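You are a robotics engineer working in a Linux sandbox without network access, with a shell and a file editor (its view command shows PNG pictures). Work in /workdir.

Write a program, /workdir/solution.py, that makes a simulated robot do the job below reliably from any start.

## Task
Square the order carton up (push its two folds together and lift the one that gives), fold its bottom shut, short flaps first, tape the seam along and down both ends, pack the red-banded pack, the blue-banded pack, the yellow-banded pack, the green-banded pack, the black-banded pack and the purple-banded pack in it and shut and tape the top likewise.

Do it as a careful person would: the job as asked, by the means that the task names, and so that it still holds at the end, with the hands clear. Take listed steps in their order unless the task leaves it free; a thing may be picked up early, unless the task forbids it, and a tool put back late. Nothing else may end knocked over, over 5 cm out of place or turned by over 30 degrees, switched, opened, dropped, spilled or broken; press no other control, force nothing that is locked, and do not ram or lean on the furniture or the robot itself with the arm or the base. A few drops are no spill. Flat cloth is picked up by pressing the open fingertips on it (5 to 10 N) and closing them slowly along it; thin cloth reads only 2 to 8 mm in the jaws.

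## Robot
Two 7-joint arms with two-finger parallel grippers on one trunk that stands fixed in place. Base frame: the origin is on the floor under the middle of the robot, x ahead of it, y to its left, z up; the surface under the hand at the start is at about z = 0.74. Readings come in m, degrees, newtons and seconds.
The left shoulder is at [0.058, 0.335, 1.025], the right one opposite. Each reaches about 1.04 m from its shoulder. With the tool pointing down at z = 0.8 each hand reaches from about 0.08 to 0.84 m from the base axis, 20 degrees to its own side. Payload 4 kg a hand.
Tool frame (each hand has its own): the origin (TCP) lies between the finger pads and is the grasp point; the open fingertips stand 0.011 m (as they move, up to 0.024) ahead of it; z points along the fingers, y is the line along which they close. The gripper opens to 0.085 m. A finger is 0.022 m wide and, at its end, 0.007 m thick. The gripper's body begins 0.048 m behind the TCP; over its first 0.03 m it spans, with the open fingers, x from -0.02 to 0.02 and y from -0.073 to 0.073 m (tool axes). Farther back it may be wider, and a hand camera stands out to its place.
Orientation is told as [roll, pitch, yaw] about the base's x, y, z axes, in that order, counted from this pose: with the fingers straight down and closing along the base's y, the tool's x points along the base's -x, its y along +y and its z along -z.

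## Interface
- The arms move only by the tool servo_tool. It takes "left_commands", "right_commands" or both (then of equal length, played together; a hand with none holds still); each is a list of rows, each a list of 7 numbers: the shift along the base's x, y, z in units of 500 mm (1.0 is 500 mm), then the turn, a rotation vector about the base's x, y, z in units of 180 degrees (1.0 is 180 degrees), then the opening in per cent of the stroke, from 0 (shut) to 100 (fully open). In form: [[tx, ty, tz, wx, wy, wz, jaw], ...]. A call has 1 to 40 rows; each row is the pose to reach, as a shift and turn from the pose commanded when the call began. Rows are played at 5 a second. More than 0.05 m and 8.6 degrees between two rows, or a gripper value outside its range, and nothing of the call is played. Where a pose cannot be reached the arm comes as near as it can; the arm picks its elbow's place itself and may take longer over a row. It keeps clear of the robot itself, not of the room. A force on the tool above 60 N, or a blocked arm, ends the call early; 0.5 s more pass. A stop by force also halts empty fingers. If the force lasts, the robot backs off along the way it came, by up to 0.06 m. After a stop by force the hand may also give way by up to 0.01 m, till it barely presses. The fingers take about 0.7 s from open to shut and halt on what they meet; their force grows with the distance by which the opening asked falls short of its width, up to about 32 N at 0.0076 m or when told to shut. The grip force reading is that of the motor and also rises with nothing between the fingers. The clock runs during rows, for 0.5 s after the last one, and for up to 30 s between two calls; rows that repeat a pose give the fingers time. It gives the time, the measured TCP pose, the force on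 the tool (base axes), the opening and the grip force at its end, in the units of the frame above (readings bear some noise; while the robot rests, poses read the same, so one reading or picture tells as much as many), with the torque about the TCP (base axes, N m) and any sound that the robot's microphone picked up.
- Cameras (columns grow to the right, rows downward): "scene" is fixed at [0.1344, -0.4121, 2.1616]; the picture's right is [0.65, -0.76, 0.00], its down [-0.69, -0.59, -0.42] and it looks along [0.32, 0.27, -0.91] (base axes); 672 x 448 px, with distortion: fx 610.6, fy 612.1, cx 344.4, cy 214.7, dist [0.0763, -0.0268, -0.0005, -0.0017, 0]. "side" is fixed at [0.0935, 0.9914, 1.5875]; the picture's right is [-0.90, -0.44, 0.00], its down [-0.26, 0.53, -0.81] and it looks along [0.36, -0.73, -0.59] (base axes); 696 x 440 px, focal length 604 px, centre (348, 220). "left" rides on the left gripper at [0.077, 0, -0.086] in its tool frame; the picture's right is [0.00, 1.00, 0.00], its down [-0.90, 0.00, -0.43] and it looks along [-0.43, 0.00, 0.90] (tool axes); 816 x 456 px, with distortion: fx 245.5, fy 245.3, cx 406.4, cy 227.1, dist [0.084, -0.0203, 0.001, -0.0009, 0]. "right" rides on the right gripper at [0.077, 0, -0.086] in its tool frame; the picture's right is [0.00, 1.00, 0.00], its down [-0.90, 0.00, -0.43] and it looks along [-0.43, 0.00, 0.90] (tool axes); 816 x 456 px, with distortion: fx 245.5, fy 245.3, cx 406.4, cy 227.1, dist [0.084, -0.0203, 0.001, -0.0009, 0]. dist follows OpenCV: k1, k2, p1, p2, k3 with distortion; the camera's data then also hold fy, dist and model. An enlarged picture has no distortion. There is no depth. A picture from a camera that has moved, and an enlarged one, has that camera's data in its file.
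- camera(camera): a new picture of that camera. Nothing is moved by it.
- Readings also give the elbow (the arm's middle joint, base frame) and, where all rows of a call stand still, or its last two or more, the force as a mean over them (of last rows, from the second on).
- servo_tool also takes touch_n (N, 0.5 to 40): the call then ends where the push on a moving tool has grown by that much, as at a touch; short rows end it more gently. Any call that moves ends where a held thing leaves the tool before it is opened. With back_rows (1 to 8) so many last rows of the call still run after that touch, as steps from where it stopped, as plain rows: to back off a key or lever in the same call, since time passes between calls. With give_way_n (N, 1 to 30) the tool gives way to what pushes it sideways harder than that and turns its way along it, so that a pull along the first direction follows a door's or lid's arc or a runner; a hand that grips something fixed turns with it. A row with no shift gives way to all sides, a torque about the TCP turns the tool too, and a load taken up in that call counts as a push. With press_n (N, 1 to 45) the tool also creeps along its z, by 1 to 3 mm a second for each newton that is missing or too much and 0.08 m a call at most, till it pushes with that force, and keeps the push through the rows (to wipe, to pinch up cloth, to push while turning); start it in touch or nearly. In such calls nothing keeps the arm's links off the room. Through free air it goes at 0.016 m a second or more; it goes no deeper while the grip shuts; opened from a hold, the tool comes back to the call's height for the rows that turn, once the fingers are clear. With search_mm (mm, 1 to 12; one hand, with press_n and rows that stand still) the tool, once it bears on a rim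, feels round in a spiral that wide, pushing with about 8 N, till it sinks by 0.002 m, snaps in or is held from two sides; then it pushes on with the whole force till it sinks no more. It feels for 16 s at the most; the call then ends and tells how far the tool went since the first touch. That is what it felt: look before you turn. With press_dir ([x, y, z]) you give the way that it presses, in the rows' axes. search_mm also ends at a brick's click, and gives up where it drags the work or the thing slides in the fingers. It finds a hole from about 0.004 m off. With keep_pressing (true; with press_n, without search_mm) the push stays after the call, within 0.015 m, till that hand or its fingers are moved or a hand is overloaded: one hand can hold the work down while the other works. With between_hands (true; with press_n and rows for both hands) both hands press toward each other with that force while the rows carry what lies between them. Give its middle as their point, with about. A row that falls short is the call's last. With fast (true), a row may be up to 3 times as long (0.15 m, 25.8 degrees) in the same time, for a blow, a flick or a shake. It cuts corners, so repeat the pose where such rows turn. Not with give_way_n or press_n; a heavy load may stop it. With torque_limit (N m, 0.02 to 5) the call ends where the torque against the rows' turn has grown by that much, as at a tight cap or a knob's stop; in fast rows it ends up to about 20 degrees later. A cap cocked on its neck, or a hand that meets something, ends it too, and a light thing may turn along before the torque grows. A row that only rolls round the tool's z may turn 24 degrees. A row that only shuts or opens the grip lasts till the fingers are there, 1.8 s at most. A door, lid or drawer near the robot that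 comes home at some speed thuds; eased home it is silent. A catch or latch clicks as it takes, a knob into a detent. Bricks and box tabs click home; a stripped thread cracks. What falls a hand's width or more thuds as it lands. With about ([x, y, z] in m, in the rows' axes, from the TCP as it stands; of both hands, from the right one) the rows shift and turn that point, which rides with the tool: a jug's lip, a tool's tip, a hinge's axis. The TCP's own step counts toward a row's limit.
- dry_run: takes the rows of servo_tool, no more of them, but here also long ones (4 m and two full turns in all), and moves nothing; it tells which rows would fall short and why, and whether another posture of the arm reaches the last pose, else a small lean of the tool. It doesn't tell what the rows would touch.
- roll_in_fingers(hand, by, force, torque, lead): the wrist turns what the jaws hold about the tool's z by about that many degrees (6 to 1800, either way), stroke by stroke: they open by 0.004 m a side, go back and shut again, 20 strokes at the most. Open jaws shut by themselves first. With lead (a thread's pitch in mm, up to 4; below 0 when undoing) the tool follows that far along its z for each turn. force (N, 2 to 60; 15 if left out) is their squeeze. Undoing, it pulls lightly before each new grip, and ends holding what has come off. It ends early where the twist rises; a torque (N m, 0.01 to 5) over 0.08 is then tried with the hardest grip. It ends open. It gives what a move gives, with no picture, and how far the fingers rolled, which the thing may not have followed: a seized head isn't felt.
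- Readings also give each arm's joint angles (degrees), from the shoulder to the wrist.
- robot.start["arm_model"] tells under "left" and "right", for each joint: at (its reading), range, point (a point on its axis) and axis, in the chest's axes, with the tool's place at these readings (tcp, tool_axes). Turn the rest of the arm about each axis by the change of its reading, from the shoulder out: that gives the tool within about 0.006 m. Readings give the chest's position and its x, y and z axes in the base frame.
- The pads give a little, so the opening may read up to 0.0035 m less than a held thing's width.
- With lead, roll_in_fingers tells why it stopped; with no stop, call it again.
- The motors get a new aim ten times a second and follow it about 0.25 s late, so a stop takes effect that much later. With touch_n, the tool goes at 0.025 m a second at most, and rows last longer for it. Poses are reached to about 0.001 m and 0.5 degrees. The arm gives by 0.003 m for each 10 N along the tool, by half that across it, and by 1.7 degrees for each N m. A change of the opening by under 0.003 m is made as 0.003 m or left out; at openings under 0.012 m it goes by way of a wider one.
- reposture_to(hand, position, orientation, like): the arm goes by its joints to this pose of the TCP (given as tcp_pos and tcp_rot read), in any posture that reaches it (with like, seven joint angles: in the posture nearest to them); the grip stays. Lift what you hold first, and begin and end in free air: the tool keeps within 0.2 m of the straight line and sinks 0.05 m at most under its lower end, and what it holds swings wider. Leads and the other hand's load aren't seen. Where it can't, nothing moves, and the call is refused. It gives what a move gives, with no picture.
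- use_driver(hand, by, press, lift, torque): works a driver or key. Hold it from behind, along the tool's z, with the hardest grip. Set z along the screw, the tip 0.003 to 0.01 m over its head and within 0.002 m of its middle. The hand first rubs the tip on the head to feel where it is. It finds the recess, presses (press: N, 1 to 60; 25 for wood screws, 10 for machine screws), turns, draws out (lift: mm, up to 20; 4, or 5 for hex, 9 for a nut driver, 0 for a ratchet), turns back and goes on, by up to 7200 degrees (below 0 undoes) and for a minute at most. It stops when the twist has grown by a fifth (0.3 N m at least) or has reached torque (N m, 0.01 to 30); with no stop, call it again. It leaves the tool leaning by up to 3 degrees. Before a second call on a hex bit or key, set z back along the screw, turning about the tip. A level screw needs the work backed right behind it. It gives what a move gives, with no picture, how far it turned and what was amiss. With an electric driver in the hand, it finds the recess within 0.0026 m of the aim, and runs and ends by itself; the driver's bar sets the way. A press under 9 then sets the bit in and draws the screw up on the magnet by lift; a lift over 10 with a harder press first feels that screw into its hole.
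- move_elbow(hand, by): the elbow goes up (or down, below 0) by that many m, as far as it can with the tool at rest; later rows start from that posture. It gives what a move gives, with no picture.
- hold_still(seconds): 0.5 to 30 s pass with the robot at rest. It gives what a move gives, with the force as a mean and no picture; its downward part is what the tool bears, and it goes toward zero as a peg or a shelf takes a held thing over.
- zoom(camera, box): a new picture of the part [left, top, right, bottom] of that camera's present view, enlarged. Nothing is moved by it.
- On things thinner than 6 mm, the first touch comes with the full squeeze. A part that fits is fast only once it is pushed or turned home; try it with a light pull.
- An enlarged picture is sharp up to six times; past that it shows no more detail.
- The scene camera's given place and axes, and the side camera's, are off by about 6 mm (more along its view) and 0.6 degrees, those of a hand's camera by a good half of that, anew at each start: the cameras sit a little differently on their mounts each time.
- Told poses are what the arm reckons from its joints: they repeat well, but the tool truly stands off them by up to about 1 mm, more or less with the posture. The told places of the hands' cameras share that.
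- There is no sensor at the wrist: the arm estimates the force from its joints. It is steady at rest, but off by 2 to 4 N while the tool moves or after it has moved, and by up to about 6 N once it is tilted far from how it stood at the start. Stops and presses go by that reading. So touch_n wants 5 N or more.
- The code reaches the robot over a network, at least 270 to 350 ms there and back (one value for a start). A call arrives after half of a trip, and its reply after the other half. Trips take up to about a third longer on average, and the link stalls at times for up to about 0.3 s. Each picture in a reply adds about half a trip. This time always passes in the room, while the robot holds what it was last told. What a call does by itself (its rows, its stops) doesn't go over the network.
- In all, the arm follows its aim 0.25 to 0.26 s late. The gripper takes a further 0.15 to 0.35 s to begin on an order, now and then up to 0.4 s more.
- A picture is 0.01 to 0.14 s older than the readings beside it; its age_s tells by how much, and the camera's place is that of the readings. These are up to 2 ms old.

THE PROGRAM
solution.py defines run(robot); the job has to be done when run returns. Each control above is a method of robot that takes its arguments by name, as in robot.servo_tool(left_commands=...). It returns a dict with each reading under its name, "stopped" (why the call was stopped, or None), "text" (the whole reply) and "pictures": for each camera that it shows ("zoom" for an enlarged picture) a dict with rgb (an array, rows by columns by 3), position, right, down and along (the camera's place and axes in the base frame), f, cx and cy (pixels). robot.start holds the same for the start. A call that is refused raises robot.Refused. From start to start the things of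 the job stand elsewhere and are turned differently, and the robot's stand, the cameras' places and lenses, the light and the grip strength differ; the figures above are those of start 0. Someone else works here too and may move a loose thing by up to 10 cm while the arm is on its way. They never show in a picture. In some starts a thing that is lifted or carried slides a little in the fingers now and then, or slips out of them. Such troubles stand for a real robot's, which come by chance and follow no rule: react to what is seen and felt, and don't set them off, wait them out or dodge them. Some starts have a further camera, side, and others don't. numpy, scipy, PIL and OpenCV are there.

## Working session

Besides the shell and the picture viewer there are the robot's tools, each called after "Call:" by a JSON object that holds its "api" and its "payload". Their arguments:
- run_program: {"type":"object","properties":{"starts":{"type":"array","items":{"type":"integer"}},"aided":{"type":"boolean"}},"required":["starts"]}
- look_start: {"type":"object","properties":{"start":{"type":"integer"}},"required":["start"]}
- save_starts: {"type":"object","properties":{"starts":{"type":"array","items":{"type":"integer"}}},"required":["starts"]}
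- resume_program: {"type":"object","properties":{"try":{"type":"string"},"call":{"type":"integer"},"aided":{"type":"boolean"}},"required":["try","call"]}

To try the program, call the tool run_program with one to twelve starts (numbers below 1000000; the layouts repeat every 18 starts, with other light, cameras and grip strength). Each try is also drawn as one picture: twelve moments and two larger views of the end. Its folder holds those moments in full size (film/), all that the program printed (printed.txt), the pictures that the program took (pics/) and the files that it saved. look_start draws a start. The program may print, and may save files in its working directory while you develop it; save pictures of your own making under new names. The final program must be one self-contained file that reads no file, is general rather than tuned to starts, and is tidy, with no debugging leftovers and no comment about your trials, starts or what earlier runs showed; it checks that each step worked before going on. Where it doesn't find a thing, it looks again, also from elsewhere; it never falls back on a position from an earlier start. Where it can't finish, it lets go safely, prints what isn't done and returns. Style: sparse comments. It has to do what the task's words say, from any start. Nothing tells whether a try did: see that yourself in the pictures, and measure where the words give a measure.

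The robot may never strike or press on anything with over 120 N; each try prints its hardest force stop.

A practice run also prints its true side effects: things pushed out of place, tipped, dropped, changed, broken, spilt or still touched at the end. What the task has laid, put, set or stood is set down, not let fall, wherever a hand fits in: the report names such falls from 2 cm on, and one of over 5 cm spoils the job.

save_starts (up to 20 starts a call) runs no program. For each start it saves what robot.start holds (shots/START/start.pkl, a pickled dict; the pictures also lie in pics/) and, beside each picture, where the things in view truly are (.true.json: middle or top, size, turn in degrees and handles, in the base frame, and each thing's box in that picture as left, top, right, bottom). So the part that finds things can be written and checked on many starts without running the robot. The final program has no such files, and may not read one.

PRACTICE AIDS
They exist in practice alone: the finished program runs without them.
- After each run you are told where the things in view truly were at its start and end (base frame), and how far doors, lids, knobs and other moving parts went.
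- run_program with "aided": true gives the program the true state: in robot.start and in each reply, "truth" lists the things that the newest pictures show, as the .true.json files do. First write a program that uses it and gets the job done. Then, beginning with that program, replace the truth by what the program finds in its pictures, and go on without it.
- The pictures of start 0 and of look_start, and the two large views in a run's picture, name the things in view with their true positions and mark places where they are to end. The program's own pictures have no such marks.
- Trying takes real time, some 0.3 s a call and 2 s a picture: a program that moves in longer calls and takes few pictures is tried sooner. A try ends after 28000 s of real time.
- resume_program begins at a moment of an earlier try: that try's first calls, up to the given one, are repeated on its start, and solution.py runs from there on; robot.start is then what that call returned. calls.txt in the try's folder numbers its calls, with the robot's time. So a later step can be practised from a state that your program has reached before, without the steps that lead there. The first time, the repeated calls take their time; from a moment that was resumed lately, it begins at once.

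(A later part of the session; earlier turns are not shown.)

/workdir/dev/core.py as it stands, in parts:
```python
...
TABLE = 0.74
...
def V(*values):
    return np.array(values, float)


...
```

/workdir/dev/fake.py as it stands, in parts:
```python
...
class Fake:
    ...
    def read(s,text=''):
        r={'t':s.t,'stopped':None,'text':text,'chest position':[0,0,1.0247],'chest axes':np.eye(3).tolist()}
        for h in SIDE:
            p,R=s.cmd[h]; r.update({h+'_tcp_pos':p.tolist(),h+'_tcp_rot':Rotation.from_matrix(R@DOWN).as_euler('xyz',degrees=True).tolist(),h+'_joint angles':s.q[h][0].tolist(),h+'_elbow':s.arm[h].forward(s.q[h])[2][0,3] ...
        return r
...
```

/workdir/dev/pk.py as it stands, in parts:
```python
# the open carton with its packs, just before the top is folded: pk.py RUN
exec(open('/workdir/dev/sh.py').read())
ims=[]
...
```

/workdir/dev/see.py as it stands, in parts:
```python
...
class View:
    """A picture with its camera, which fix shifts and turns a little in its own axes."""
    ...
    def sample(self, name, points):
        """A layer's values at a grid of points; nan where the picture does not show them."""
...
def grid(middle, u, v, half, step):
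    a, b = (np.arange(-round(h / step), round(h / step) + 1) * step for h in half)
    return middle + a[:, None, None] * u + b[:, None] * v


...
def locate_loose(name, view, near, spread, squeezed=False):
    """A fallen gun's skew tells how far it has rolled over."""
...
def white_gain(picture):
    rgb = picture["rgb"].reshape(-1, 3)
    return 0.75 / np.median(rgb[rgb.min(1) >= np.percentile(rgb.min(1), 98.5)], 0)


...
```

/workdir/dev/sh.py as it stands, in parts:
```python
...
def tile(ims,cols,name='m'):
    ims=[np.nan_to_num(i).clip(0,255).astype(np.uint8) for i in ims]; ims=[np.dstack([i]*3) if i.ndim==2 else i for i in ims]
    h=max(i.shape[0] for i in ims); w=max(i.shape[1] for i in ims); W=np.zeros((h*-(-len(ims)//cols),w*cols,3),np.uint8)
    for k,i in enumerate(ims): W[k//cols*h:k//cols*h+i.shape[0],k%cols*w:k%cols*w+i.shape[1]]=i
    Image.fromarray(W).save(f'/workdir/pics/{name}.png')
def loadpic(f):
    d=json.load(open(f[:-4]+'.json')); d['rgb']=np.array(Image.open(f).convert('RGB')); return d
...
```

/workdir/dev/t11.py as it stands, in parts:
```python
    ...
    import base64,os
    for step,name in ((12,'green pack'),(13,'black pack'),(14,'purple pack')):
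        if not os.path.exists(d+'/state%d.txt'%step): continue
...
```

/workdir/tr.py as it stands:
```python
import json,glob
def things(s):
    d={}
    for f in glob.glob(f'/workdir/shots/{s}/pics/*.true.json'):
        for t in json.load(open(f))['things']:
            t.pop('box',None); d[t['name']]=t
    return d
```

View /workdir/pics/m1.png

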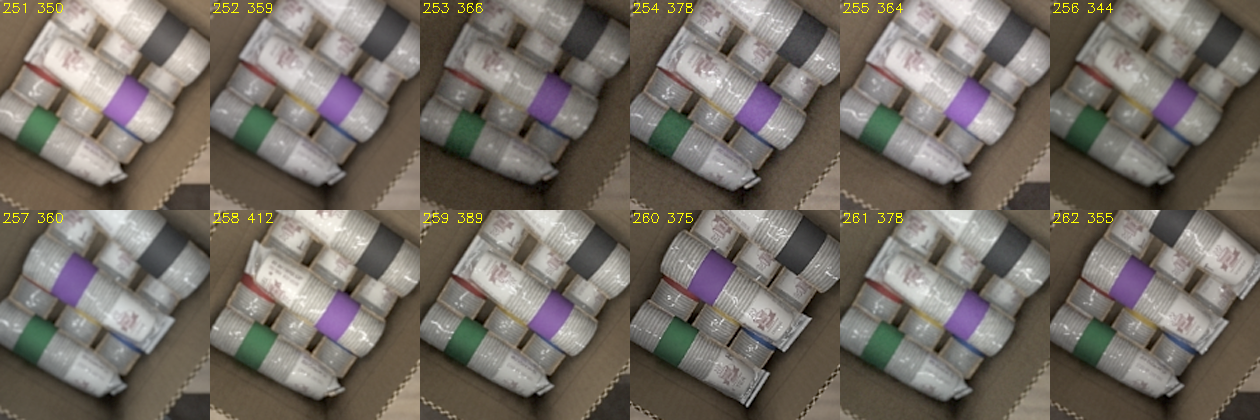

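View /workdir/pics/m2.png

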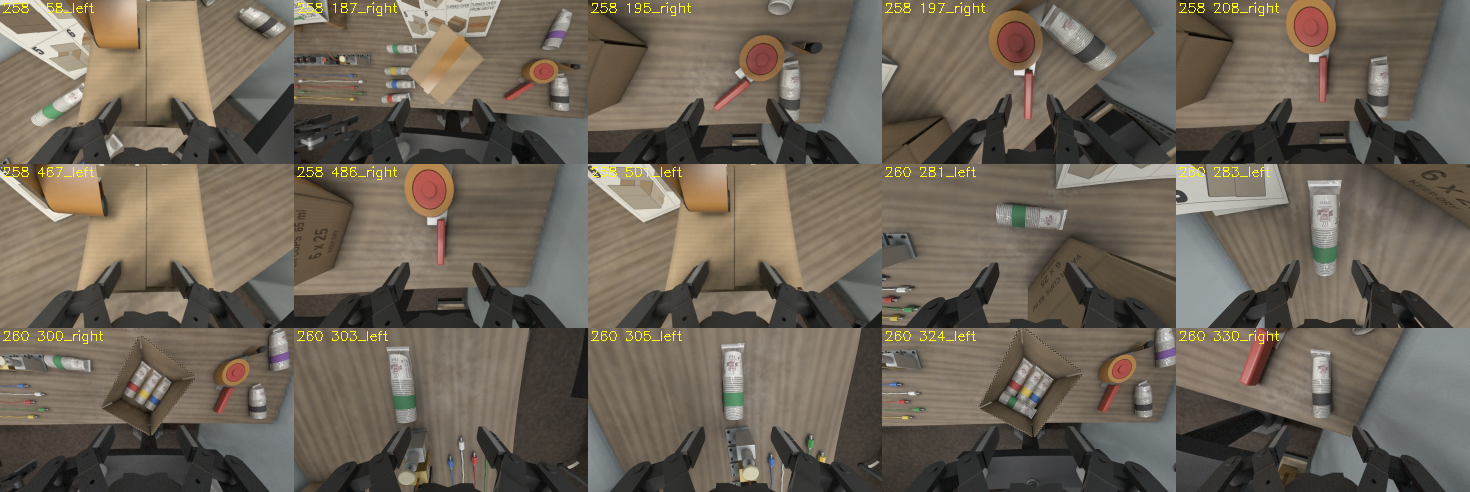

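```bash
cd /workdir && python3 - <<'E'
exec(open('/workdir/dev/sh.py').read())
d='/workdir/runs/097_start260/pics/'
ims=[]
for n in ('008_left','303_left','305_left'):
    v=View(loadpic(d+n+'.png'),gain=white_gain(loadpic(d+'000_left.png')))
    if n!='008_left': print(locate_loose('green pack',v,V(0.6,0.37,0),0.2))
    g=grid(V(0.6,0.42,TABLE+0.01),-X,-Y,(0.15,0.22),0.001)
    im=np.uint8(255*np.nan_to_num(v.sample('rgb',g)).clip(0,1)**0.7)
    for y in (0.3,0.4,0.5,0.6): cv2.putText(im,'|%.1f'%y,(int(220-(y-0.42)*1000),12),0,0.4,(255,255,0),1)
    ims.append(im)
tile(ims,3)
E
```

```text
Fit(place=array([0.693, 0.368, 0.765]), yaw=np.float64(-95.07000000000001), skew=np.float64(0.0), score=np.float64(0.8643733002245426))
Fit(place=array([0.691, 0.369, 0.765]), yaw=np.float64(-95.81), skew=np.float64(0.0), score=np.float64(0.9491284787654877))
```

View /workdir/pics/m.png

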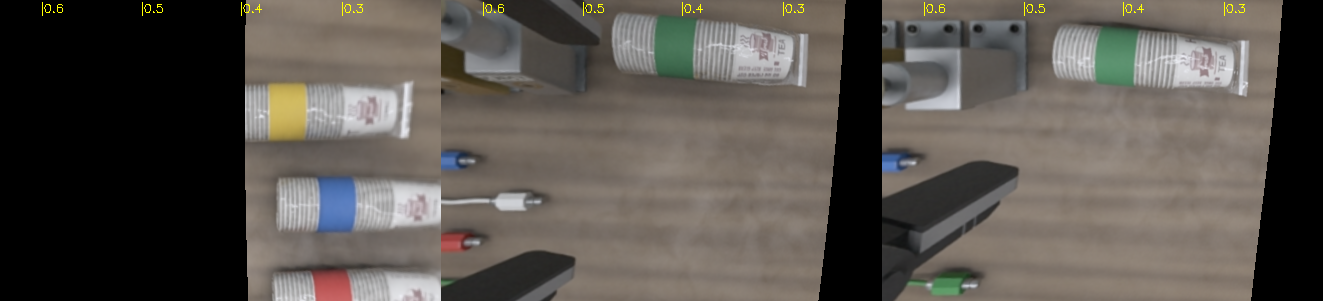

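```bash
cd /workdir && cmp solution.py runs/097_start262/solution.py && cmp solution.py dev/final_097.py && echo same; for d in runs/068_start* runs/077_start*; do echo "${d##*start}: $(tail -1 $d/printed.txt | cut -c1-60)"; done | grep -v ": Done"
```

```text
same
206: Not done: tape the bottom; tip it on its end; stand it uprig
209: Not done: pack the purple-banded pack; line it up; fold the 
211: Not done: stand it upright; line it up; pack the red-banded 
231: Not done: square the carton; stand it bottom up; line it up;
240: Not done: tape the top
```

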